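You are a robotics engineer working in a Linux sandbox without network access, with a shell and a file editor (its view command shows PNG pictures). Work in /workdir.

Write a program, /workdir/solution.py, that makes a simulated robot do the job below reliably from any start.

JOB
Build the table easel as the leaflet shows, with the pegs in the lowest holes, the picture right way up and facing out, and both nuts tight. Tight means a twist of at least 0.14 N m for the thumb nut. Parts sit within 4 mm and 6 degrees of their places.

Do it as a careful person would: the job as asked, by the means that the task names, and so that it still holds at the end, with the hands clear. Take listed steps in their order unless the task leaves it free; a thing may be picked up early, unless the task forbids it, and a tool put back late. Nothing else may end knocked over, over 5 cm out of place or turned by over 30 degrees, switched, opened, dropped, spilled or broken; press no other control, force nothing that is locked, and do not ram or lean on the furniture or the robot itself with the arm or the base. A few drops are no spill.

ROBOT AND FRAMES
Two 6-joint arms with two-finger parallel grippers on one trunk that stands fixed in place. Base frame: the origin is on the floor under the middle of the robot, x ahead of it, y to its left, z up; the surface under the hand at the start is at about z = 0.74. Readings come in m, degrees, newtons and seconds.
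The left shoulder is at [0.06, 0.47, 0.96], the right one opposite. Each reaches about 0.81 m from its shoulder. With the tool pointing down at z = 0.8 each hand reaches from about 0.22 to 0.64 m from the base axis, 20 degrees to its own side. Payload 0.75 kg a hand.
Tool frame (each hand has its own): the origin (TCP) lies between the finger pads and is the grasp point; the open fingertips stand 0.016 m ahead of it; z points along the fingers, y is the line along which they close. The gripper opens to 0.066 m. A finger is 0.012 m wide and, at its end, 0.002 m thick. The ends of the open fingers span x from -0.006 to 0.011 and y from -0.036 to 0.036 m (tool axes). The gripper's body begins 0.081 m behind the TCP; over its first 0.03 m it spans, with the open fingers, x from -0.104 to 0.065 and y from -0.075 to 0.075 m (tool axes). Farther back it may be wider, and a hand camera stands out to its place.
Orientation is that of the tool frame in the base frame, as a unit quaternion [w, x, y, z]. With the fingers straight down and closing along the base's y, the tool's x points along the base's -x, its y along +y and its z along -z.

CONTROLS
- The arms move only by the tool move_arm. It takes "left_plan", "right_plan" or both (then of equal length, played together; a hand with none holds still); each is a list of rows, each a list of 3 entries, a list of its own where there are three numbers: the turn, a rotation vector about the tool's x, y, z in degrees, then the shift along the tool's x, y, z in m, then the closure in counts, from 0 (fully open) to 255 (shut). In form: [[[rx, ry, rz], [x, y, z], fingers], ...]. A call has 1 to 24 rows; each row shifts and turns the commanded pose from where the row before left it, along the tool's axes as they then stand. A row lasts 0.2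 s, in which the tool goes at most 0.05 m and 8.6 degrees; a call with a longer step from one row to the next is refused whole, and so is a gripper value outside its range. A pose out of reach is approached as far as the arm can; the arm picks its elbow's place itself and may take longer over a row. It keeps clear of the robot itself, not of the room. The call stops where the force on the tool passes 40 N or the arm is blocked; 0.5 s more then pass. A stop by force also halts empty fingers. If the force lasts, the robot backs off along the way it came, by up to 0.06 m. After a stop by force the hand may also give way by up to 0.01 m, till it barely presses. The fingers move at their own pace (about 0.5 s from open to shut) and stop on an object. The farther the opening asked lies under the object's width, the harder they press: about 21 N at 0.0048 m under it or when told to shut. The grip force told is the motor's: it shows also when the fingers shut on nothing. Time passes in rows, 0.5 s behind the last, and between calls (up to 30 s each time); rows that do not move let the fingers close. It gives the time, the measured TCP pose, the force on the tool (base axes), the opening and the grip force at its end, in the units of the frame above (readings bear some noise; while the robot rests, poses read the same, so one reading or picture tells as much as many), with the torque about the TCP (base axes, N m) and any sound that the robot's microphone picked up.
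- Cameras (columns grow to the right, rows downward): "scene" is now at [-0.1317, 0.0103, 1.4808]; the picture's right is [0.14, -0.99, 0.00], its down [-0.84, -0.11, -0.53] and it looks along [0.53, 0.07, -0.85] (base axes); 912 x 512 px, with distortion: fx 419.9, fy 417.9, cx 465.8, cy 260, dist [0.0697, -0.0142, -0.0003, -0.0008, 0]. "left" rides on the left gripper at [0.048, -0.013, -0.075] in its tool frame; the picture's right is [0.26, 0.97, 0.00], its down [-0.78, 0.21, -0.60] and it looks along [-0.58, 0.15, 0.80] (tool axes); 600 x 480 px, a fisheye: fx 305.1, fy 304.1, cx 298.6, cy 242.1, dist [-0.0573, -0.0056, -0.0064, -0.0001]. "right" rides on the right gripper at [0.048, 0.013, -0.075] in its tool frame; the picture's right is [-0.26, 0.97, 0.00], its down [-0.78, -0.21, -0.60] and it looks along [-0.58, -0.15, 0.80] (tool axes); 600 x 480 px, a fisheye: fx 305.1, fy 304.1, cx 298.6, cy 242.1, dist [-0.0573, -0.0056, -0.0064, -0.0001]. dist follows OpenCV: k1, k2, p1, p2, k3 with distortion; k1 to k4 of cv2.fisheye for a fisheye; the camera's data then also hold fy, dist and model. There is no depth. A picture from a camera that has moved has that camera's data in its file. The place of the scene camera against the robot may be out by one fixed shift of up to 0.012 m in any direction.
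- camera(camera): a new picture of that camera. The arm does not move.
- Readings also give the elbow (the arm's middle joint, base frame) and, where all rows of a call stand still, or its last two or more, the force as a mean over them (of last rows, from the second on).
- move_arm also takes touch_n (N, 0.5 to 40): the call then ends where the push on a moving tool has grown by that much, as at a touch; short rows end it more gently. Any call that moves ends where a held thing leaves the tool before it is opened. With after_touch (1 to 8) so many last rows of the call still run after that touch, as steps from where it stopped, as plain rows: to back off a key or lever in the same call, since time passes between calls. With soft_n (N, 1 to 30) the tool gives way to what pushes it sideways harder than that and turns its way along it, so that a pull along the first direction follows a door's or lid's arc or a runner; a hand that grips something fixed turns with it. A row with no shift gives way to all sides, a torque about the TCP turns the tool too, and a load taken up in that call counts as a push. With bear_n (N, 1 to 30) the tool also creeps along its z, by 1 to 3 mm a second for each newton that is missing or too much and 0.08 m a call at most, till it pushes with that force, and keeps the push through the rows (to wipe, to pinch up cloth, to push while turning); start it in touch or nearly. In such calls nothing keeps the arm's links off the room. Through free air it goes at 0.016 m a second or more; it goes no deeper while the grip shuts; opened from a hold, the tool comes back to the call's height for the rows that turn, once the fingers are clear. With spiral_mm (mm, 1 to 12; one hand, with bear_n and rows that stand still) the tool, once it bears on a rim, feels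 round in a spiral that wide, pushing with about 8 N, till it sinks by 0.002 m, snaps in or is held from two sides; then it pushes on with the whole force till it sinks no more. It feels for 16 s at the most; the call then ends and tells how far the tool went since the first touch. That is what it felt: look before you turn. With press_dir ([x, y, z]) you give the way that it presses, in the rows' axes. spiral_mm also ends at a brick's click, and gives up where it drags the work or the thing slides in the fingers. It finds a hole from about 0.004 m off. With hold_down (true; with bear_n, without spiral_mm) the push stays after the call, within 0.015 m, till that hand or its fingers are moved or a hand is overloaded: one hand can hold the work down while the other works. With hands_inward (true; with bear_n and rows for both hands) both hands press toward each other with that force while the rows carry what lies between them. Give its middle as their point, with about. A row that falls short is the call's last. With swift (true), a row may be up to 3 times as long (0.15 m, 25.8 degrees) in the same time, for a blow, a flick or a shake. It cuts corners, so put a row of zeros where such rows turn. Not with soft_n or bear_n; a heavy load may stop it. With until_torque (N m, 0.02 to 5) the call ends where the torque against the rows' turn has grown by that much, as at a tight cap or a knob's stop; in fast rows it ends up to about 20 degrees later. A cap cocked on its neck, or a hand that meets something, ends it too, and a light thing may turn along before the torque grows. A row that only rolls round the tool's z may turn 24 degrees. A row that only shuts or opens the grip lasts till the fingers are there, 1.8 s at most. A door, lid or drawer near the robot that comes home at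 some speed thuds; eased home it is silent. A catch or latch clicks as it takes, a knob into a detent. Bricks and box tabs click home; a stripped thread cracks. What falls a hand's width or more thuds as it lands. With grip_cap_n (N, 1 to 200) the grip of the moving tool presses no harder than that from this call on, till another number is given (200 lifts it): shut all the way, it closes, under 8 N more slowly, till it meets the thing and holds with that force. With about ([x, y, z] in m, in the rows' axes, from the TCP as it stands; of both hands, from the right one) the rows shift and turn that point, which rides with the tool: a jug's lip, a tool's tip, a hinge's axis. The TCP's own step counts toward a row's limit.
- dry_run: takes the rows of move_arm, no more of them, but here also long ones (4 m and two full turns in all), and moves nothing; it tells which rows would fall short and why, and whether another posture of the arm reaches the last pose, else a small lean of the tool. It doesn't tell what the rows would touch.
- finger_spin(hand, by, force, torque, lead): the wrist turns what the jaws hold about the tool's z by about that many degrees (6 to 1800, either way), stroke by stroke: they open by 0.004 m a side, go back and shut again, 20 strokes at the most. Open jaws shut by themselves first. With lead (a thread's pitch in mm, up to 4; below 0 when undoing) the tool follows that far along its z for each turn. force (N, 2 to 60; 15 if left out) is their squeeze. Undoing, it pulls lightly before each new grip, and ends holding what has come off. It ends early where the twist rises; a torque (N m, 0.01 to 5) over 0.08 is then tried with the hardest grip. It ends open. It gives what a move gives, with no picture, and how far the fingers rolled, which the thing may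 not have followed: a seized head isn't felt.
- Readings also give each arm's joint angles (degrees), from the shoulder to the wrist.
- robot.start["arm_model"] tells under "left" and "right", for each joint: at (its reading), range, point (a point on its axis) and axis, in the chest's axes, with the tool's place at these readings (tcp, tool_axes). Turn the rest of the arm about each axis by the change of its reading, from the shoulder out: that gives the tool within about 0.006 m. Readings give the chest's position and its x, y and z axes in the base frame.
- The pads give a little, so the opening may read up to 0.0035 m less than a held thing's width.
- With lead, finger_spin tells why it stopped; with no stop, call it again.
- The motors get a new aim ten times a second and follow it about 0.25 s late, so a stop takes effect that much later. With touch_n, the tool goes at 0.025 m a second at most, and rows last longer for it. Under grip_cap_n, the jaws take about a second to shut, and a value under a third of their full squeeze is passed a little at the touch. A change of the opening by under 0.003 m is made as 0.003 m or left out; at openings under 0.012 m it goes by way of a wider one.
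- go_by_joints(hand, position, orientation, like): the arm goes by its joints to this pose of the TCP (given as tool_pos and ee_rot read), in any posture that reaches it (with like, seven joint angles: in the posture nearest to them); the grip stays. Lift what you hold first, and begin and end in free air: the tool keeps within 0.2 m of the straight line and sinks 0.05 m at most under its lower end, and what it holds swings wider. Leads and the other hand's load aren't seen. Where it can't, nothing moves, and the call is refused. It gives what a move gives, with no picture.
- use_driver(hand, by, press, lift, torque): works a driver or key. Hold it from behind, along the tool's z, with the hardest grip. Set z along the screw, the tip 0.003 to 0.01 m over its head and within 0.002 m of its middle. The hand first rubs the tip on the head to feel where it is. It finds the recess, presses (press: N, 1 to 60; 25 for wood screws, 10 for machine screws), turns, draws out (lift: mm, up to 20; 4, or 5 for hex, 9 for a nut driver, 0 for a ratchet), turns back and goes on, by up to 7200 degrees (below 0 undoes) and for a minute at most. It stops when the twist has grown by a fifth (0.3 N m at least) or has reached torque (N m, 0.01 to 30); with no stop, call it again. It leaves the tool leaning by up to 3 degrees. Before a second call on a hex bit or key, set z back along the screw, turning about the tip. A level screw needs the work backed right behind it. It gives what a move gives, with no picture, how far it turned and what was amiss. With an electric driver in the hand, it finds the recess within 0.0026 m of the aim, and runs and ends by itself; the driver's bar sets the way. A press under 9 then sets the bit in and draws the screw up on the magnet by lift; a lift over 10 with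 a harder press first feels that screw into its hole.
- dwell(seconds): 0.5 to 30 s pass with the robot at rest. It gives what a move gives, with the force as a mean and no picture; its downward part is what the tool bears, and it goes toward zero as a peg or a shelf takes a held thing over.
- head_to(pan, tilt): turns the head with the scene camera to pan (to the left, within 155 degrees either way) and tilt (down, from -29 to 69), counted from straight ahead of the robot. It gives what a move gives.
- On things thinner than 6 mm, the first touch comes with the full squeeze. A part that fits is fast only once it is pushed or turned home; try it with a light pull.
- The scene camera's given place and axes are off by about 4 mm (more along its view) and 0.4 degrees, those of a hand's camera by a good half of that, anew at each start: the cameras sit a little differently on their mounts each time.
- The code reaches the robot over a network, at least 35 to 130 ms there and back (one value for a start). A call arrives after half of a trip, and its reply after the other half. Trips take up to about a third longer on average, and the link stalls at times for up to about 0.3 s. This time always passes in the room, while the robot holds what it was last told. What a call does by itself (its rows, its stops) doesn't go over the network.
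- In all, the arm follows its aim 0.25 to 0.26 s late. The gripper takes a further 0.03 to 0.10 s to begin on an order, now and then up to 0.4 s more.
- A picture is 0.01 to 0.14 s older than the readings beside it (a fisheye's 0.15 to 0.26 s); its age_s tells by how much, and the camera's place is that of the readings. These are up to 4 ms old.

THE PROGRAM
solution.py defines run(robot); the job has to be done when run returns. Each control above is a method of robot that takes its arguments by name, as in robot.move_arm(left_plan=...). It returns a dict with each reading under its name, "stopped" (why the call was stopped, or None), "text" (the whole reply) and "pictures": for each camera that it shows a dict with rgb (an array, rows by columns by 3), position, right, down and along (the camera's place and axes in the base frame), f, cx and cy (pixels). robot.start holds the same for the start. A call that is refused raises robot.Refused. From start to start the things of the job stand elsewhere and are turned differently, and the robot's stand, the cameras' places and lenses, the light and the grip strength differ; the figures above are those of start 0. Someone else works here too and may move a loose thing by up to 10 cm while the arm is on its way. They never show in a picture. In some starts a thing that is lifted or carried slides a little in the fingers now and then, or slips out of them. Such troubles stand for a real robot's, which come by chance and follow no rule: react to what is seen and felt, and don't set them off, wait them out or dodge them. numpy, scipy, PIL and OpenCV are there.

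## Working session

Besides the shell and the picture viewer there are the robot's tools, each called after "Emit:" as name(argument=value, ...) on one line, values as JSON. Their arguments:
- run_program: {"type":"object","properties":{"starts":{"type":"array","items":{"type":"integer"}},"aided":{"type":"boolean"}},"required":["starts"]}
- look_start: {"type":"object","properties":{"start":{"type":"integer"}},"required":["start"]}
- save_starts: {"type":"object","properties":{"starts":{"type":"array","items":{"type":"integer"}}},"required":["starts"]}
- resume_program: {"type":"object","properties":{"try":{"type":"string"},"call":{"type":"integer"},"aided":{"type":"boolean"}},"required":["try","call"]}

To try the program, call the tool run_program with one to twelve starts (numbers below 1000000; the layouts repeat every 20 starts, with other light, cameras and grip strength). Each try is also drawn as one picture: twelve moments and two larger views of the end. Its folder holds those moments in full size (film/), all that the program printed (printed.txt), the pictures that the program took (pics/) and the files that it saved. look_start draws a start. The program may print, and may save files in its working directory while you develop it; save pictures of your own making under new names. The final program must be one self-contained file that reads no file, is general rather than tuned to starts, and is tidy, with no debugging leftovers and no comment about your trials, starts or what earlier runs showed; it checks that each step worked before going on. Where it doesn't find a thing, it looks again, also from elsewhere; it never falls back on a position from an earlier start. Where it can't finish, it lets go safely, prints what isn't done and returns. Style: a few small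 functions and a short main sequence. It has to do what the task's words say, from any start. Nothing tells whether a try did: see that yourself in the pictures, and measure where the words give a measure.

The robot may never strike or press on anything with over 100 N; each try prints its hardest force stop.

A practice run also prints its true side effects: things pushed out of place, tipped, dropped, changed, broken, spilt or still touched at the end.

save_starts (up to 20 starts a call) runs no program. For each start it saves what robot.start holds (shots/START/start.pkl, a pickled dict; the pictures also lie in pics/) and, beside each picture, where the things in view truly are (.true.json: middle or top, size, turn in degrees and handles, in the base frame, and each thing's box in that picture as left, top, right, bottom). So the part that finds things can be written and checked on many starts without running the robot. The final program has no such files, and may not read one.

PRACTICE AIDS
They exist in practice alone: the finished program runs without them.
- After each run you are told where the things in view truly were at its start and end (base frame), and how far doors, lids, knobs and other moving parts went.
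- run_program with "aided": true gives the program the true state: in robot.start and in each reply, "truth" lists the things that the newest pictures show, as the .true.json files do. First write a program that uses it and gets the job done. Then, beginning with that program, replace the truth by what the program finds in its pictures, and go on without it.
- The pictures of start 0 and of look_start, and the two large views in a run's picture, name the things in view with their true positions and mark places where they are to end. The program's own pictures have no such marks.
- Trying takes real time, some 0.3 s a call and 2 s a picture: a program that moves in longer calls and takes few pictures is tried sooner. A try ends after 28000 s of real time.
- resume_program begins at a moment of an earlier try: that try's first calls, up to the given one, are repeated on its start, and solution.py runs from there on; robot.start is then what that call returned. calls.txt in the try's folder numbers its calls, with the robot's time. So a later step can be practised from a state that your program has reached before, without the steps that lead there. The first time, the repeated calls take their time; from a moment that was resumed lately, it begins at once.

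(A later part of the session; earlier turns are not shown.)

```bash
cd /workdir/src; cat d_move.py e_world.py
```

```text
# ---------------------------------------------------------------- the arms

WOBBLE = (0.6, 0.6, 0.6, 0.12, 0.12, 0.12)
SWING = np.array([9, 9, 7, 4, 5, 3])
OPEN, PAD = 66.0, np.array([3.8, 0, 16.4])


class Obstacles:
    """A snapshot of (shape, pose) pairs to keep clear of."""

    def __init__(self, placed):
        self.faces, self.starts = planes(placed)
        self.points = np.vstack([at(T, shape.probes) for shape, T in placed]).astype(np.float32)

    def gap(self, placed):
        """The least distance to these (shape, pose) pairs, up to 30 mm."""
        points = np.vstack([at(T, shape.probes) for shape, T in placed]).astype(np.float32)
        near = self.points[((self.points > points.min(0) - 30) & (self.points < points.max(0) + 30)).all(1)]
        return min(np.maximum.reduceat(faces[:, :3] @ spots.T + faces[:, 3:], starts).min(initial=30)
                   for spots, (faces, starts) in ((points, (self.faces, self.starts)), (near, planes(placed))))


def slack(q):
    """How many degrees the joints are from their limits and the palm from the forearm. A straight elbow is unsteady."""
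    return min((q - LOW).min(), (HIGH - q).min(), HIGH[4] + 25 * np.cos(q[5] * RAD) - q[4], (q[2] - 14) / 5)


class Arm:
    def __init__(self, cell, name, side):
        self.cell, self.name, self.side = cell, name, side
        self.mount = pose((60, 470 * side, 960))
        self.links = [Frame(None, self.mount, (5, 5, 2, 0.1, 0.1, 0))]
        for (_, axis), sigma, shape in zip(LINKS, (1.5, 0.8, 0.8, 4, 2, 2), (None, UPPER_ARM, FOREARM, None, None, None)):
            self.links.append(Frame(self.links[-1], pose(), np.r_[0, 0, 0, axis * sigma], shape))
        self.hand = Frame(self.links[-1], pose(), WOBBLE, PALM)
        self.jaws = [Frame(self.hand, pose(), 0, shape) for shape in FINGERS + KNUCKLES]
        self.bulk = [self.links[2], self.links[3], self.hand] + self.jaws
        self.q, self.held, self.opening, self.trim = np.zeros(6), None, OPEN, np.zeros((2, 6))
        self.strained = False
        self.read(cell.robot.start)
        seat = inv(self.hand.T) @ camera_pose(cell.robot.start["pictures"][name])
        self.eye = Frame(self.hand, seat, (2.5, 2.5, 2.5, 0.25, 0.25, 0.25))
        self.clasp = Frame(self.hand, pose(PAD - Z * 5))
        self.stalk = Frame(self.hand, pose(Y * seat[1, 3]), 0, STALK)

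    def read(self, reply):
        """Takes over the readings; the tool's position refines the rounded joint angles."""
        self.angles = reply[self.name + "_joint angles"]
        q = np.delete(self.angles, 2) * np.where([1, 0, 0, 1, 0, 1], -self.side, 1)
        poses = chain(self.mount, q)
        J, miss = jacobian(poses, poses[-1][:3, 3])[0], np.multiply(reply[self.name + "_tool_pos"], 1000) - poses[-1][:3, 3]
        q = q + J.T @ np.linalg.solve(J @ J.T + 20 * np.eye(3), miss)
        self.hand.forget(np.exp(-norm(q - self.q) / 40), WOBBLE)
        self.q, self.width = q, reply[self.name + "_grip_width"] * 1000
        self.torque = reply[self.name + "_wrist_torque"]
        for link, (offset, axis), angle in zip(self.links[1:], LINKS, q):
            link.nominal = pose(offset, axis * angle)
        for jaw, side in zip(self.jaws, (1, -1, 1, -1)):
            jaw.nominal = pose(Y * side * self.width / 2)

    @property
    def bias(self):
        """What the joints' true angles have over their readings."""
        return np.array([Frame.error[link.slot][3:].sum() for link in self.links[1:]])

    def solve(self, T):
        """The joint readings at which the tool truly has this pose, or None."""
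        q = inverse(inv(self.links[0].T) @ T @ inv(self.hand.offset))
        return None if q is None or slack(q - self.bias) < 0 else q - self.bias

    def tool(self, q):
        return chain(self.links[0].T, q + self.bias)[-1] @ self.hand.offset

    def grasper(self, T, width):
        """The (shape, pose) pairs of the hand at this pose and opening."""
        jaws = [(jaw.shape, T @ pose(Y * side * width / 2)) for jaw, side in zip(self.jaws, (1, -1, 1, -1))]
        return [(PALM, T), (STALK, T @ self.stalk.nominal)] + jaws

    def body(self, q, width, cargo=()):
        """The same with the forearm, at these readings, and with (shape, pose) pairs given in the tool's frame."""
        poses = chain(self.links[0].T, q + self.bias)
        T = poses[-1] @ self.hand.offset
        return [(FOREARM, poses[2])] + self.grasper(T, width) + [(shape, T @ load) for shape, load in cargo]

    @property
    def load(self):
        """The held part's pose in the tool's frame."""
        return inv(self.hand.T) @ self.held.T

    @property
    def cargo(self):
        """The room that the held part takes up, given that it may pivot between the pads."""
        clasp = self.clasp.nominal
        return [(self.held.shape, clasp @ turn(Y * angle) @ inv(clasp) @ self.load) for angle in (-7, 7) if self.held]

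    def lead(self, q, way):
        """How far the aim has to lie ahead of joints that move this way, for their sag and friction."""
        poses = chain(pose(), q * (0, 1, 1, 1, 1, 1))
        weight = 0.008 * poses[2][0, 3] + 0.011 * at(poses[5], -Z * 140)[0]
        sag = np.array([0, -0.15 * weight, -0.1, 0, 0, 0])
        friction = np.array([0.15, 0.15 + 0.17 * abs(weight), 0.4, 0.25, 0.25, 0.25])
        return sag + self.trim[0] + way * (friction + self.trim[1])

    def anchor(self):
        """Commands the present pose outright, so that the aim from which the rows count is known."""
        T = chain(self.mount, self.q + self.lead(self.q, np.zeros(6)))[-1]
        position, (x, y, z, w) = T[:3, 3].round(1), Rotation.from_matrix(T[:3, :3]).as_quat().round(4)
        self.aim = pose(position, Rotation.from_quat([x, y, z, w]).as_rotvec() / RAD)
        with suppress(self.cell.robot.Refused):
            self.cell.note(self.cell.robot.go_by_joints(hand=self.name, position=(position / 1000).tolist(),
                                                        orientation=[w, x, y, z], like=self.angles))

    def rows_to(self, q, way):
        """Rows that bring the aim there; they are rounded as the robot rounds them."""
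        goal, rows = chain(self.mount, q + self.lead(q, way))[-1], []
        step = inv(self.aim) @ goal
        for left in range(int(max(norm(step[:3, 3]) / 45, norm(spin_of(step)) / 8)) + 1, 0, -1):
            step = inv(self.aim) @ goal
            spin, shift = (spin_of(step) / left).round(2), (step[:3, 3] / left).round(1)
            self.aim = self.aim @ pose(shift, spin)
            rows.append([spin.tolist(), (shift / 1000).tolist(), self.closure])
        return rows

    @property
    def closure(self):
        return int(np.clip(round(255 * (1 - self.opening / OPEN)), 0, 255))

    def send(self, rows, **options):
        for first in range(0, len(rows), 24):
            reply = {"stopped": "refused"}
            with suppress(self.cell.robot.Refused):
                reply = self.cell.note(self.cell.robot.move_arm(**{self.name + "_plan": rows[first:first + 24]}, **options))
            if reply["stopped"] or any(words in reply["text"] for words in ("now the measured", "out of reach")):
                self.aim = chain(self.mount, self.q)[-1]
                raise Trouble(f"the {self.name} arm fell short: {reply['stopped'] or 'out of reach'}")

    def drive(self, path, learn=False):
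        """Follows joint waypoints, one for each row. With learn, the way is free and the miss trims the lead."""
        rows, last, way = [], self.q, np.zeros(6)
        for q in path:
            moving = abs(q - last) * SWING > 0.3
            new = np.where(moving, np.sign(q - last), way)
            if len(path) > 1 and new[1] != way[1]:
                rows += self.rows_to(last, new)
            last, way = np.where(moving, q, last), new
            rows += self.rows_to(last, way)
        self.strained = True
        self.send(rows)
        if learn:
            miss = np.clip(last - self.q, -0.6, 0.6) * 0.2
            self.trim = np.clip(self.trim * 0.97 + [miss * abs(way), miss * way], -0.8, 0.8)

    def follow(self, poses, learn=False):
        path = [self.solve(T) for T in poses]
        if any(q is None for q in path):
            raise Trouble(f"the {self.name} arm does not reach")
        self.drive(path, learn)

    def slide(self, T, pace=8, learn=False):
        self.follow(line(self.hand.T, T, pace), learn)

    def nudge(self, T, point, learn=False):
        """A short move of this point of the tool. The shoulder sticks and slips, so the other joints stand in for it."""
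        q = self.solve(T)
        if q is None or norm(at(T, point) - at(self.hand.T, point)) > 12:
            return self.slide(T, learn=learn)
        poses = chain(self.mount, q)
        shift, spin = jacobian(poses, at(poses[-1], point))
        J = np.vstack([shift, spin * 0.3])
        spared = np.insert(np.linalg.lstsq(np.delete(J, 1, 1), J[:, 1], rcond=None)[0], 1, -1) * (q[1] - self.q[1])
        self.drive([q + spared * (norm(spin @ spared) < 1 and abs(spared).max() < 3)], learn)

    def settle(self, T, point, within, tries=6):
        """Moves the tool through free air till this point of it is where the pose would have it."""
        for _ in range(tries):
            if norm(at(self.hand.T, point) - at(T, point)) < within and norm(spin_of(inv(T) @ self.hand.T)) < 1.2:
                return
            self.nudge(T, point, learn=True)

    def press(self, point, way, depth):
        """Strains the soft joints, so that this point of the tool bears along way on what it touches."""
        poses = chain(self.mount, self.q)
        J = jacobian(poses, at(poses[-1], point))[0]
        self.drive([self.q + J.T @ way * depth / norm(J.T @ way) ** 2])

    def rest(self):
        """Takes the strain off the joints, so that they do not creep."""
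        if self.strained:
            self.strained = False
            self.send(self.rows_to(self.q, np.zeros(6)))

    def grip(self, opening, force=200):
        self.opening = opening
        self.send([[[0, 0, 0], [0, 0, 0], self.closure]], grip_cap_n=force)

    def hold(self, part, grasp):
        """Takes the part as gripped. The pads centre and square it; only along them may it be off the planned grasp."""
        miss, self.held = inv(self.clasp.nominal) @ inv(self.hand.T) @ part.T @ grasp @ self.clasp.nominal, part
        self.clasp.forget(0, (0.3, 0.3, 0.3, 0.6, 0.3, 0.6))
        part.put(self.clasp, pose(miss[:3, 3] * (1, 0, 1), spin_of(miss) * Y) @ inv(grasp @ self.clasp.nominal), 0)

    def route(self, goal):
        """Joint waypoints of a free way to the goal, from two random trees."""
        obstacles, cargo = self.cell.obstacles(self, self.held), self.cargo
        ends = [(q, obstacles.gap(self.body(q, self.width, cargo))) for q in (self.q, goal)]

        def free(a, b):
            for q in rng.permutation(np.linspace(a, b, int(norm((b - a) * SWING) / 14) + 2)[1:]):
                margin = min([16] + [gap - 2 + norm((q - end) * SWING) / 12 for end, gap in ends])
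                if slack(q) < min(0, slack(self.q)) or obstacles.gap(self.body(q, self.width, cargo)) < margin:
                    return False
            return True

        trees, path = ([[self.q]], [[goal]]), [self.q, goal] if free(self.q, goal) else None
        for attempt in range(0 if path else 600):
            own, other = trees[attempt % 2], trees[1 - attempt % 2]
            stem = own[rng.integers(len(own))]
            q = stem[-1] + rng.random() * 0.5 * (other[0][0] - stem[-1]) + rng.normal((0, -40, -20, 0, 0, 0), 70) / SWING
            if free(stem[-1], q):
                own.append(stem + [q])
                twig = min(other, key=lambda t: norm((t[-1] - q) * SWING))
                if free(q, twig[-1]):
                    path = (own[-1] + twig[::-1])[::-1 if attempt % 2 else 1]
                    break
        if not path:
            raise Trouble(f"no free way for the {self.name} arm")
        for k in range(len(path) - 2, 0, -1):
            if free(path[k - 1], path[k + 1]):
                del path[k]
        return path

    def travel(self, goal):
        if goal is None:
            raise Trouble(f"the {self.name} arm does not reach")
        path, pace = self.route(goal), 22 if self.held else 32
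        self.drive([q for a, b in zip(path, path[1:]) for q in np.linspace(a, b, int(norm((b - a) * SWING) / pace) + 2)[1:]])
        self.drive([goal], learn=True)

    def visit(self, goals):
        """Goes to the first of these postures to which there is a way."""
        for goal in goals[:4]:
            with suppress(Trouble):
                return self.travel(goal)
# ---------------------------------------------------------------- the work place

PLATFORM = Shape([box((-200, 182), (-700, 700), (600, 835))] + pair(drum(85, 836, 930, 8) + X * 60, 470), spacing=25)
SURROUNDINGS = Shape([box((-200, 600), (-900, 700), (-60, -9)), box((205, 315), (-255, -115), (-9, 18)),
                      box((-200, 200), (-900, -470), (-9, 70)), box((-500, 600), (670, 800), (-9, 700)),
                      box((480, 600), (-900, 700), (-9, 700)), box((-100, 600), (-900, 700), (660, 700)),
                      np.vstack([box((180, 450), (-50, 520), [-9]), box((235, 450), (-50, 520), [265])])], spacing=25)
SNUG = (0.6, 0.6, 0.2, 0.2, 0.2, 0.3)


class Cell:
    """The robot and what it knows of the things before it."""

    def __init__(self, robot):
        self.robot, self.lenses = robot, robot.start["pictures"]
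        self.left, self.right = self.arms = Arm(self, "left", 1), Arm(self, "right", -1)
        self.head = Frame(None, camera_pose(self.lenses["scene"]), (6, 6, 6, 0.35, 0.35, 0.35))
        self.platform = Frame(None, pose(), 0, PLATFORM)
        self.board = board = Frame(None, pose((420, 0, 749)), (70, 50, 1, 0, 0, 2), BOARD)
        self.base = Frame(board, pose(X * 30), SNUG, BASE)
        self.stand = Frame(self.base, BEAM @ pose(-Z * MORTISE_DEPTH))
        self.uprights = [Frame(board, pose((125, y, 20), -Y * 90), 0.3, UPRIGHT) for y in (165, 215)]
        self.pegs = [Frame(board, pose((35.5, y, 27.8), -Y * 94), (0.4, 0.4, 0.6, 1, 1.5, 0), PEG) for y in (287, 343)]
        self.clamp = Frame(board, pose((-3.5, -265, 9.5)), SNUG, CLAMP)
        self.canvas = Frame(board, pose((125, -265, 0)), SNUG, CANVAS)
        self.scene = [board, self.base, self.clamp, self.canvas] + self.uprights + self.pegs
        self.ledge, self.rail, self.pot, *self.nuts = [
            Frame(board, pose((x, y, 0)), 0, shape)
            for shape, x, y in [(LEDGE, -100, -265), (RAIL, 60, -265), (POT, 0, 340)] + [(NUT, -50, 340)] * 2]
        self.taken_from, self.views = [], []

    def note(self, reply):
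        for arm in self.arms:
            arm.read(reply)
        return reply

    @property
    def easel(self):
        return [part for part in self.scene if part.parent in (self.base, self.stand, *self.uprights)]

    @property
    def holder(self):
        return next((arm for arm in self.arms if arm.held), None)

    def other(self, arm):
        return self.right if arm is self.left else self.left

    def obstacles(self, arm, *ignored, also=()):
        """What this arm has to keep clear of; with no arm, only the things."""
        things = self.scene + [self.platform] + (self.other(arm).bulk + [self.other(arm).stalk] if arm else [])
        return Obstacles([(t.shape, t.T) for t in things if t not in ignored] + [(SURROUNDINGS, self.board.T), *also])

    def view(self, arm=None):
        """A new picture from an arm's camera or from the head."""
        name = arm.name if arm else "scene"
        picture = self.robot.camera(camera=name)["pictures"][name]
        blockers = self.left.bulk + self.right.bulk + [a.stalk for a in self.arms if a is not arm] + [self.platform]
        return View(picture, arm.eye if arm else self.head, blockers)

    def look(self, arms, *groups):
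        """Takes pictures with these arms; fits these (bodies, doubts) in turn, then all the other things."""
        for arm in arms:
            arm.rest()
        views = [self.view(arm) for arm in arms]
        shares = [refit(views, bodies, self.scene, doubts) for bodies, doubts in groups]
        fit(views, [b for b in self.scene if not any(b in bodies for bodies, _ in groups)], self.scene)
        self.views = [view.fix() for view in views]
        return shares

    def viewpoints(self, arm, point, distances, obstacles, margin, count, side=None):
        """Free postures from which the arm's camera has the point in the clear part of its picture, with their views."""
        seat, found = inv(arm.hand.T) @ arm.eye.T, []
        side, spread = (Z * 0.4 + unit(arm.mount[:3, 3] - point) * 0.7, 0.8) if side is None else (side, 0.15)
        sight = inv(aimed(seat[:3, 3], (-0.33, -seat[1, 3] / 130, 0.94), Y))
        for _ in range(150 * count):
            back = unit(rng.normal(side, spread))
            q = arm.solve(aimed(point + back * rng.uniform(*distances), rng.normal(-back, 0.12), rng.normal(size=3)) @ sight)
            if back[2] > -0.1 and q is not None and slack(q) > 4 and obstacles.gap(arm.body(q, OPEN)) > margin:
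                view = View(self.lenses[arm.name], None, None)
                view.fixed = arm.tool(q) @ seat, [p for p in arm.body(q, OPEN) if p[0] is not STALK] + [(b.shape, b.T) for b in self.other(arm).bulk]
                found.append((q, view))
                if len(found) == count:
                    break
        return found

    def park(self, arm):
        home = arm.solve(aimed((290, 490 * arm.side, 1010), (0.1, 0, -1), Y))
        if abs(arm.q - home).max() > 4:
            arm.travel(home)
```

```bash
cd /workdir/src; cat f_find.py g_plan.py h_hand.py
```

```text
# ---------------------------------------------------------------- finding things

FLAT = np.zeros(3)
RESTS = {LEDGE: [(FLAT, 0), (Y * 169, 18.8), (-Y * 90, 36.8)],
         CLAMP: [(FLAT, 9.5), (Y * 7, 2.5), (Y * 180, 13.5), (-Y * 90, 33)],
         RAIL: [(FLAT, 0), (FLAT, 9), (Y * 90, 11)],
         CANVAS: [(FLAT, 0)],
         POT: [(FLAT, 0), (Y * 87, 21)],
         PEG: [(Y * 78.4, 7.8), (X * 180, 18)],
         NUT: [(FLAT, 0), (X * 180, 15), (Y * 90, 13.5)],
         UPRIGHT: [(spin, height) for spin in (Y * 90, np.full(3, 69.28)) for height in (8, 20)]}


def guesses(cell, shape, views, centre, reach):
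    """Resting poses round the centre (in the board's frame), the likeliest first."""
    board, found, steps = cell.board.T, [], np.arange(-reach, reach + 1, 5.0)
    spots = np.array([(x, y, -9 * (abs(x) > 165 or abs(y) > 405)) for x in steps + centre[0] for y in steps + centre[1]])
    for spin, height in RESTS[shape]:
        round_ = shape in (POT, NUT, PEG) and not spin[1]
        for yaw in [0] if round_ else np.arange(0, 360, np.clip(500 / np.ptp(shape.corners, axis=0).max(), 4, 20)):
            T, score = pose(Z * height, Z * yaw) @ turn(spin), 0
            T = pose(-at(T, shape.middle) * (1, 1, 0)) @ T
            for view in views:
                k = np.flatnonzero(shape.outline(at(inv(board @ pose((*centre[:2], 0)) @ T), view.T[:3, 3])))
                k = k[np.linspace(0, len(k) - 1, 40).astype(int)]
                points = at(board, at(T, shape.points[k]) + spots[:, None])
                pixels = view.project(points)
                along = view.project(points + shape.along[k] @ (board @ T)[:3, :3].T) - pixels
                score += view.edge_strength(pixels, along[..., ::-1] * (1, -1), 2).mean(1)
            found += [(score[k], pose(spots[k]) @ T) for k in np.argsort(-score)[:40 if round_ else 3]]
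    return [T for _, T in sorted(found, key=lambda f: -f[0])]


def meadow(cell, views, T):
    """How much greener than its top the bottom of a canvas's front looks at this pose; a little if it does not show."""
    others, tints = [(body.shape, body.T) for body in cell.scene], []
    for heights in ((18, 26, 34), (93, 101, 109)):
        points = at(T, box([-7.7], range(-75, 76, 10), heights))
        colours = [view.picture["rgb"][int(v), int(u)] for view in views if unit(points[24] - view.T[:3, 3]) @ T[:3, 0] > 0.3
                   for u, v in view.project(points[view.shows(points, others)])]
        if len(colours) < 20:
            return 0.4
        tints.append(np.log(np.median(colours, 0) + 1) @ (-1, 2, -1))
    return tints[0] - tints[1]


def orient_canvas(cell, views):
    """Tells the canvas's front and bottom by the meadow in its picture."""
    canvas = cell.canvas
    flips = [canvas.T @ flip for flip in (pose(), turn(Z * 180), pose(Z * 127, X * 180), pose(Z * 127, Y * 180))]
    log('meadow',[round(meadow(cell,views,T),2) for T in flips])
    T = max(flips, key=lambda T: meadow(cell, views, T) + 0.01 * (T[0, 0] + T[2, 2]))
    canvas.lay(cell.board, inv(cell.board.T) @ T, SNUG)


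def locate(cell, part, views, centre, reach):
    """Tries to make out a part round the centre, lying flat or else tilted, and puts it in the scene."""
    shape, obstacles, tried, best = part.shape, cell.obstacles(None, cell.board), [], (0.66, None, None)
    tilt = 14 if shape in (POT, NUT, PEG) else 3
    for T in guesses(cell, shape, views, centre, reach):
        if len(tried) == 8:
            break
        alike = any(norm(at(T, shape.corners) - at(old, shape.corners), axis=1).max() < 12 for old in tried)
        taken = any(norm(at(other.T, other.shape.middle) - at(cell.board.T @ T, shape.middle)) < 18 for other in cell.scene[1:])
        if not alike and not taken and obstacles.gap([(shape, cell.board.T @ pose(Z * 4) @ T)]) > -5:
            tried.append(T)
            for sigma, doubt in (((4, 4, 0.5, 0.5, 0.5, 3), 0), ((4, 4, 4, tilt, tilt, 3), 0.06)):
                part.lay(cell.board, T, sigma)
                share, count = fit(views, [part], cell.scene + [part])[part]
                if share * count / (count + 25) - doubt > best[0]:
                    best = share * count / (count + 25) - doubt, inv(cell.board.T) @ part.T, np.minimum(sigma, (1.5,) * 3 + (3, 3, 1))
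    if best[1] is not None:
        part.lay(cell.board, *best[1:])
        fit(views, [part], cell.scene + [part])
        cell.scene.append(part)
        if part is cell.canvas:
            orient_canvas(cell, views)
    log('locate',names(cell)[part],round(best[0],2),six(inv(cell.board.T)@part.T))
    return part in cell.scene


def seek(cell, part, centre, reach):
    """Looks for a part round the centre from ever new sides."""
    if part in cell.scene:
        cell.scene.remove(part)
    point, views, last = at(cell.board.T, (*centre[:2], 0)), [], inv(cell.board.T) @ part.T
    arm = min((a for a in cell.arms if not a.held), key=lambda a: norm(a.mount[:3, 3] - point))
    spots = point + rng.uniform(-reach, reach, (300, 3)) * (1, 1, 0) + Z * 8
    worth, others = np.exp(-(norm(spots - point, axis=1) / reach) ** 2), [(b.shape, b.T) for b in cell.scene]
    cell.park(cell.other(arm))
    arm.grip(OPEN)
    for _ in range(6):
        choice = cell.viewpoints(arm, rng.choice(spots, p=worth / worth.sum()), (190, 330), cell.obstacles(arm), 29, 25)
        ranked = sorted(choice, key=lambda c: -worth @ c[1].shows(spots, others) * (c[1].T[2, 3] > 900)
                        * min([norm(c[1].T[:3, 3] - view.T[:3, 3]) for view in views] + [120]))
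        arm.visit([q for q, _ in ranked])
        cell.look([arm])
        views += cell.views
        worth = worth * np.where(views[-1].shows(spots, others), 0.5, 1)
        if len(views) > 1 and locate(cell, part, views[-3:], centre, reach):
            return
    part.put(cell.board, last, 0)
    raise Trouble("it is not to be found")


def calibrate(cell, arm):
    """Looks at the board from six unlike postures, which shows the arm's true geometry."""
    been, views = [], []
    for y, distances in zip((130, 200, 60, 300, 20, 260), [(330, 380)] * 2 + [(220, 320)] * 4):
        choice = cell.viewpoints(arm, at(cell.board.T, Y * y * arm.side), distances, cell.obstacles(arm), 29, 25)
        ranked = sorted(choice, key=lambda c: -min([norm(c[0] - old) for old in been] + [60]) * (c[1].T[2, 2] < -0.4)
                        * sum(map(len, c[1].edges(cell.scene, cell.scene).values())) ** 0.5)
        arm.visit([q for q, _ in ranked])
        been.append(arm.q)
        cell.look([arm], (arm.jaws[:2], []))
        views += cell.views
    return views


def survey(cell):
    """Calibrates the arms and finds the parts that have no fixed place on the board."""
    fit([cell.view()], cell.scene, cell.scene)
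    for arm in cell.arms:
        arm.anchor()
        cell.park(arm)
    loose = {cell.left: [(cell.pot, 150)] + [(nut, 130) for nut in cell.nuts], cell.right: [(cell.ledge, 70), (cell.rail, 70)]}
    for arm, parts in loose.items():
        views = calibrate(cell, arm)
        for part, reach in parts:
            centre = part.nominal[:3, 3]
            views.sort(key=lambda view: -unit(at(inv(view.T) @ cell.board.T, centre))[2])
            if not locate(cell, part, views[:4], centre, reach):
                with suppress(Trouble):
                    seek(cell, part, centre, reach)
        cell.park(arm)
    orient_canvas(cell, views)


# ---------------------------------------------------------------- planning

Grasp = namedtuple("Grasp", "T width cost")
LIFT = Z * 40


def pinches(points, closing, toward, leans, width, reach, sides=(1, -1), cost=0):
    """Grasps as tool poses in a part's frame. The fingertips pass the point by reach; the middle is best."""
    return [Grasp(aimed(point, at(turn(closing * lean), toward), closing * side) @ pose(Z * reach - PAD), width,
                  cost + abs(point[1]) / 30) for point, lean, side in product(points, leans, sides)]


TILTS, SLANTS = np.r_[-75:76:15, -52, 52, -67, 67], (-30, 0, 30)
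GRASPS = {
    UPRIGHT: [g for closing, toward, side in ((Y, X, -1), (X, Y, 1))
              for g in pinches([Z * 100, Z * 135], closing, toward, range(-45, 46, 15), 16, 5, [side])],
    PEG: pinches([Z * 11], Y, -Z, range(0, 91, 15), 16, 4) + pinches([-Z * 16], Y, Z, (0, 20, 40), 5.9, 4, cost=5),
    POT: pinches([Z * 34], Y, -Z, range(0, 61, 15), 45.5, 5) + pinches([Z * 30], Y, -Z, range(75, 121, 15), 45.5, 5, cost=2),
    NUT: pinches([Z * 11], Y, -Z, range(0, 91, 6), 27.5, 4) + pinches([Z * 8], Y, Z, range(0, 61, 20), 27.5, 3, cost=5),
    LEDGE: pinches(box([-10.3], range(-90, 91, 15), [9]), X, -Z, TILTS, 53, 3)
    + pinches(box([-10.3], (-45, 0, 45), [10]), unit(X - Z * 0.12), -Z - X * 0.12, [0], 53, 3, cost=3)
    + pinches(box([-10.3], (-25, 25), [7]), X, Z, SLANTS, 53, 3, cost=8)
    + pinches(box([5], (-25, 25), [8]), Z, -X, SLANTS, 16, 4, cost=8),
    CLAMP: pinches(box([-8.5], range(-75, 76, 15), [7]), X, -Z, TILTS, 49, 3)
    + pinches(box([-8.5], (-25, 25), [6]), X, Z, SLANTS, 49, 3, cost=8)
    + pinches(box([5], (-25, 25), [6.75]), Z, -X, SLANTS, 13.5, 4, cost=8),
    RAIL: pinches(box([0], range(-70, 71, 14), [7]), X, -Z, TILTS, 22, 3) + pinches([Z * 6], Z, X, TILTS, 12, 4),
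    CANVAS: pinches(box([0], (-80, -25, 0, 25, 80), [112]), X, -Z, TILTS, 15, 4)
    + pinches([Z * 15], X, Z, SLANTS, 15, 4, cost=8),
}
ROUND = [turn(Z * angle) for angle in range(0, 360, 15)]
ALIKE = {UPRIGHT: ROUND[::12], PEG: ROUND, POT: ROUND, NUT: ROUND, LEDGE: ROUND[:1], CLAMP: ROUND[:1], CANVAS: ROUND[:1],
         RAIL: ROUND[::12] + [T @ pose(Z * 12, X * 180) for T in ROUND[::12]]}


def best_turn(arm, obstacles, shape, grasp, T, way):
    """The cost of a grasp at a part that is at T and moves by way, and the cheapest of the part's symmetries."""
    options, best = [], (np.inf, None)
    for S in ALIKE[shape]:
        tool = T @ S @ grasp.T
        if arm.solve(tool) is not None:
            postures = [arm.solve(P) for P in (tool, tool @ pose(-Z * 35), pose(way / 2) @ tool, pose(way) @ tool)]
            if all(q is not None for q in postures):
                options.append((40 / (min(map(slack, postures)) + 1), S, postures))
    for cost, S, postures in sorted(options, key=lambda option: option[0]):
        worst = 0
        for q in postures:
            if cost + worst < best[0]:
                body = arm.body(q, grasp.width + 9)
                bulk, jaws = obstacles.gap(body[:3]), obstacles.gap(body[3:])
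                worst = max(worst, 50 / bulk + 10 / jaws if min(bulk / 2, jaws) > 1.5 else np.inf)
        if cost + worst < best[0]:
            best = cost + worst, S
    return best


def way_out(obstacles, part):
    """The straight move that frees a part: lengthwise if it sticks in or on something, else up."""
    axis = part.T[:3, 2]

    def gap(length):
        return obstacles.gap([(part.shape, pose(axis * length) @ part.T)])

    if gap(0) > -2 or (axis[2] < 0.9 and part.shape is not PEG):
        return LIFT
    return axis * next((length for length in range(32, 240, 8) if gap(length) > 5), 32)


def meeting(giver, taker, obstacles, shape, first, second):
    """The cost of passing a part between these two grasps, and the pose in the air where that is done."""
    best = np.inf, None
    hands = Obstacles(giver.grasper(first.T, first.width + 12) + giver.grasper(first.T @ pose(-Z * 20), first.width + 12))
    gap = min(hands.gap(taker.grasper(second.T @ pose(-Z * back), second.width + 16)) for back in (0, 20))
    for _ in range(40 if gap > 3 else 0):
        wanted = [rng.normal((0.4, -0.8 * arm.side, -0.3), 0.35) for arm in (giver, taker)]
        spot, axes = rng.uniform((240, -130, 900), (460, 130, 1130)), [first.T[:3, 2], rng.normal(second.T[:3, 2], 0.2)]
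        T = aimed(spot, np.subtract(*wanted), np.add(*wanted)) @ inv(aimed(first.T[:3, 3], np.subtract(*axes), np.add(*axes)))
        postures = [(arm, arm.solve(T @ grasp.T @ pose(-Z * back))) for arm, grasp in ((giver, first), (taker, second)) for back in (0, 40)]
        if all(q is not None for _, q in postures):
            cost = 60 / (min(slack(q) for _, q in postures) + 1) + 20 / gap
            if cost < best[0] and all(obstacles.gap(arm.body(q, OPEN) + [(shape, T)]) > 25 for arm, q in postures):
                best = cost, T
    return best


def plan(cell, part, goal, way):
    """How to get a part to its goal: an (arm, grasp), or two of them and the pose where the part is passed."""
    shape, obstacles, picks, places = part.shape, cell.obstacles(None, part), {}, {}
    holder = cell.holder
    if holder:
        picks[holder, None] = grasp = Grasp(inv(holder.load), holder.width, 0)
        cost, S = best_turn(holder, obstacles, shape, grasp, goal, way)
        if S is not None:
            return cost, [(holder, grasp)], None
    for arm, (k, grasp) in product(cell.arms, enumerate(GRASPS[shape])):
        cost, S = (0, None) if holder else best_turn(arm, obstacles, shape, grasp, part.T, way_out(obstacles, part))
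        if S is not None:
            picks[arm, k] = Grasp(S @ grasp.T, grasp.width, cost + grasp.cost)
        cost, S = best_turn(arm, obstacles, shape, grasp, goal, way)
        if S is not None:
            places[arm, k] = grasp._replace(cost=cost + grasp.cost)
    plans = [(grasp.cost + places[key].cost, [(key[0], grasp)], None) for key, grasp in picks.items() if key in places]
    passes = [(first.cost + second.cost + 8 + rng.random(), giver, first, taker, second._replace(T=S @ second.T))
              for ((giver, _), first), ((taker, _), second) in product(picks.items(), places.items())
              if giver is not taker for S in ALIKE[shape] * (4 if holder else 1)]
    for tried, (cost, giver, first, taker, second) in enumerate(sorted(passes, key=lambda option: option[0])[:3000]):
        if plans and (tried > 300 or cost > min(option[0] for option in plans)):
            break
        extra, T = meeting(giver, taker, obstacles, shape, first, second)
        if T is not None:
            plans.append((cost + extra, [(giver, first), (taker, second)], T))
    if not plans:
        raise Trouble("no grasp serves")
    return min(plans, key=lambda option: option[0])


# ---------------------------------------------------------------- handling

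EMPTY = 1.5
SHIFTED, SLID, SLIPPED = (1.5, 1.5, 1.5, 2, 2, 2), (1.2, 0.1, 1.2, 0.3, 2.5, 0.3), (0.5, 0.1, 0.5, 0.3, 1.2, 0.3)


def sight(cell, arms, part, sigma, *others):
    """Looks at a part that may have moved by about sigma, on the table or in the fingers, and gives the others' shares."""
    frame = cell.holder.clasp if cell.holder and cell.holder.held is part else part
    *shares, own = cell.look(arms, *others, ([part], [(frame, sigma)]))
    if own < (0.4 if part.shape is PEG else 0.55):
        raise Trouble("it is not where it was")
    return shares


def way_back(arm, T, width):
    """The shift in the tool's frame, straight back or aslant, that best gets the hand clear from this pose."""
    obstacles = arm.cell.obstacles(arm)

    def room(shift):
        postures = [arm.solve(T @ pose(shift * share)) for share in (0.3, 0.6, 1)]
        if any(q is None for q in postures):
            return -np.inf
        *near, far = (obstacles.gap(arm.body(q, width)) for q in postures)
        return 3 * min(*near, 4) + min(far, 16) + min(slack(postures[-1]), 4) - abs(shift[0]) / 30

    return max((at(turn(Y * angle), -Z * length) for length in (35, 48) for angle in range(-45, 46, 15)), key=room)


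def pick(cell, arm, part, grasp, force):
    """Grips a part, from where it lies or from the other hand, and lifts it."""
    giver, obstacles = cell.holder, cell.obstacles(arm, part)
    way, planned = way_out(obstacles, part), part.T
    opening = max(np.minimum(OPEN, grasp.width + np.arange(8, 22, 2)),
                  key=lambda w: min(obstacles.gap(arm.grasper(part.T @ grasp.T, w)), (w - grasp.width) / 2))
    arm.grip(opening)
    back = way_back(arm, part.T @ grasp.T, opening)
    arm.travel(arm.solve(part.T @ grasp.T @ pose(back)))
    for share, sigma in ((0.45, SLID if giver else SHIFTED), (0, SLIPPED if giver else 0.4)):
        sight(cell, [arm, giver] if giver else [arm], part, sigma)
        if norm(spin_of(inv(planned) @ part.T)) > 12 or obstacles.gap(arm.grasper(part.T @ grasp.T, opening)[:2]) < 1:
            raise Trouble("it does not lie as it seemed")
        arm.settle(part.T @ grasp.T @ pose(back * share), PAD, 1 + 2 * share)
    if norm(at(inv(part.T @ grasp.T) @ arm.hand.T, PAD) - PAD) > 4:
        raise Trouble("the fingers do not get at it")
    arm.rest()
    arm.grip(0, force)
    if abs(arm.width + 1.5 - grasp.width) > 4 or arm.width < EMPTY:
        raise Trouble("the fingers missed it")
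    arm.hold(part, grasp.T)
    if giver:
        giver.held = None
        withdraw(giver)
    else:
        cell.taken_from = [part.T] if way is LIFT else []
        arm.slide(pose(way) @ arm.hand.T, 5)
    sight(cell, [arm], part, SLID)


def withdraw(arm, margin=12):
    arm.grip(min(OPEN, arm.width + margin))
    arm.slide(arm.hand.T @ pose(way_back(arm, arm.hand.T, arm.width)))


def put_down(cell, arm):
    """Lays the held part back where it lay, or else on a free spot of the board, as level as the grip allows."""
    part, shape, load, options = arm.held, arm.held.shape, arm.load, []
    obstacles, places = cell.obstacles(arm, part), [(pose(Z) @ T @ S, 0) for T in cell.taken_from for S in ALIKE[shape]]
    for (spin, _), _ in product(RESTS[shape], range(1500)):
        tilt = rng.normal(size=3) * rng.choice((0, 0, 10, 30)) * (shape is not CANVAS)
        T = pose(rng.uniform((-140, -380, 0), (140, 380, 0)), Z * rng.uniform(0, 360)) @ turn(tilt) @ turn(spin)
        places.append((cell.board.T @ pose(Z * (1.5 - at(T, shape.corners)[:, 2].min())) @ T, 1 + norm(tilt) / 5))
    for T, cost in places:
        postures = [arm.solve(pose(Z * height) @ T @ inv(load)) for height in (0, 20, 40)]
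        if all(q is not None for q in postures):
            room = obstacles.gap(arm.body(postures[0], arm.width + 12))
            if room > 2 and (not cost or obstacles.gap([(shape, pose(Z * 25) @ T)]) > 23):
                options.append((cost + 10 / room + 10 / (min(map(slack, postures)) + 1), T))
    if not options:
        raise Trouble("it cannot be put down")
    T = min(options, key=lambda option: option[0])[1]
    arm.travel(arm.solve(pose(LIFT) @ T @ inv(load)))
    sight(cell, [arm], part, SLIPPED)
    arm.settle(pose(Z * 15) @ T @ inv(arm.load), PAD, 1.5)
    arm.slide(T @ inv(arm.load), 4)
    arm.rest()
    part.lay(cell.board, inv(cell.board.T) @ part.T, SHIFTED)
    arm.held = None
    withdraw(arm)


def fetch(cell, part, goal, way, force):
    """Gets the part into a hand that can bring it to its goal, and gives that arm."""
    _, legs, meeting_place = plan(cell, part, goal, way)
    (arm, grasp), (last, last_grasp) = legs[0], legs[-1]
    log('plan',names(cell)[part],_,[(a.name,at(g.T,PAD).round(),g.T[:3,2].round(1)) for a,g in legs])
    cell.park(cell.other(arm))
    if not arm.held:
        pick(cell, arm, part, grasp, force)
    if last is not arm:
        arm.travel(arm.solve(meeting_place @ inv(arm.load)))
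        pick(cell, last, part, last_grasp, force)
        cell.park(arm)
    return last


def knowledge(view, body, point, radius, scene):
    """What a view tells about the position of the body's edges near the point, as an information matrix."""
    k = view.edges([body], scene).get(body, np.zeros(0, int))
    k = k[norm(at(body.T, body.shape.points[k]) - point, axis=1) < radius]
    _, normals, slope, _ = view.predict(body, k)
    rows = np.einsum("ni,nij->nj", normals, slope[..., :3])
    return rows.T @ rows * min(1, 30 / (len(k) + 1))


def watch(cell, arm, groups, point, radius, tools):
    """Brings the other arm's camera to where it best adds to this arm's, clear of the tool poses to come."""
    helper, own = cell.other(arm), View(cell.lenses[arm.name], arm.eye, arm.bulk)
    swept = [p for T in tools if arm.solve(T) is not None for p in arm.body(arm.solve(T), OPEN, arm.cargo)]
    known = [0.3 * np.eye(3) + sum(knowledge(own, b, point, radius, cell.scene) for b in group) / 2 for group in groups]
    choice = cell.viewpoints(helper, point, (100 + radius / 2, 260 + radius), cell.obstacles(helper, also=swept), 20, 50)
    ranked = sorted(choice, key=lambda c: sum(np.trace(inv(info + sum(knowledge(c[1], b, point, radius, cell.scene) for b in group)))
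                                              for info, group in zip(known, groups)))
    helper.grip(OPEN)
    helper.visit([q for q, _ in ranked])


def behold(cell, groups, point, radius):
    """Brings the cameras of the empty hands to where they best show these groups of bodies near the point."""
    for arm in sorted(cell.arms, key=lambda arm: -norm(arm.mount[:3, 3] - point)):
        if not cell.other(arm).held:
            watch(cell, arm, groups, point, radius, [])
```

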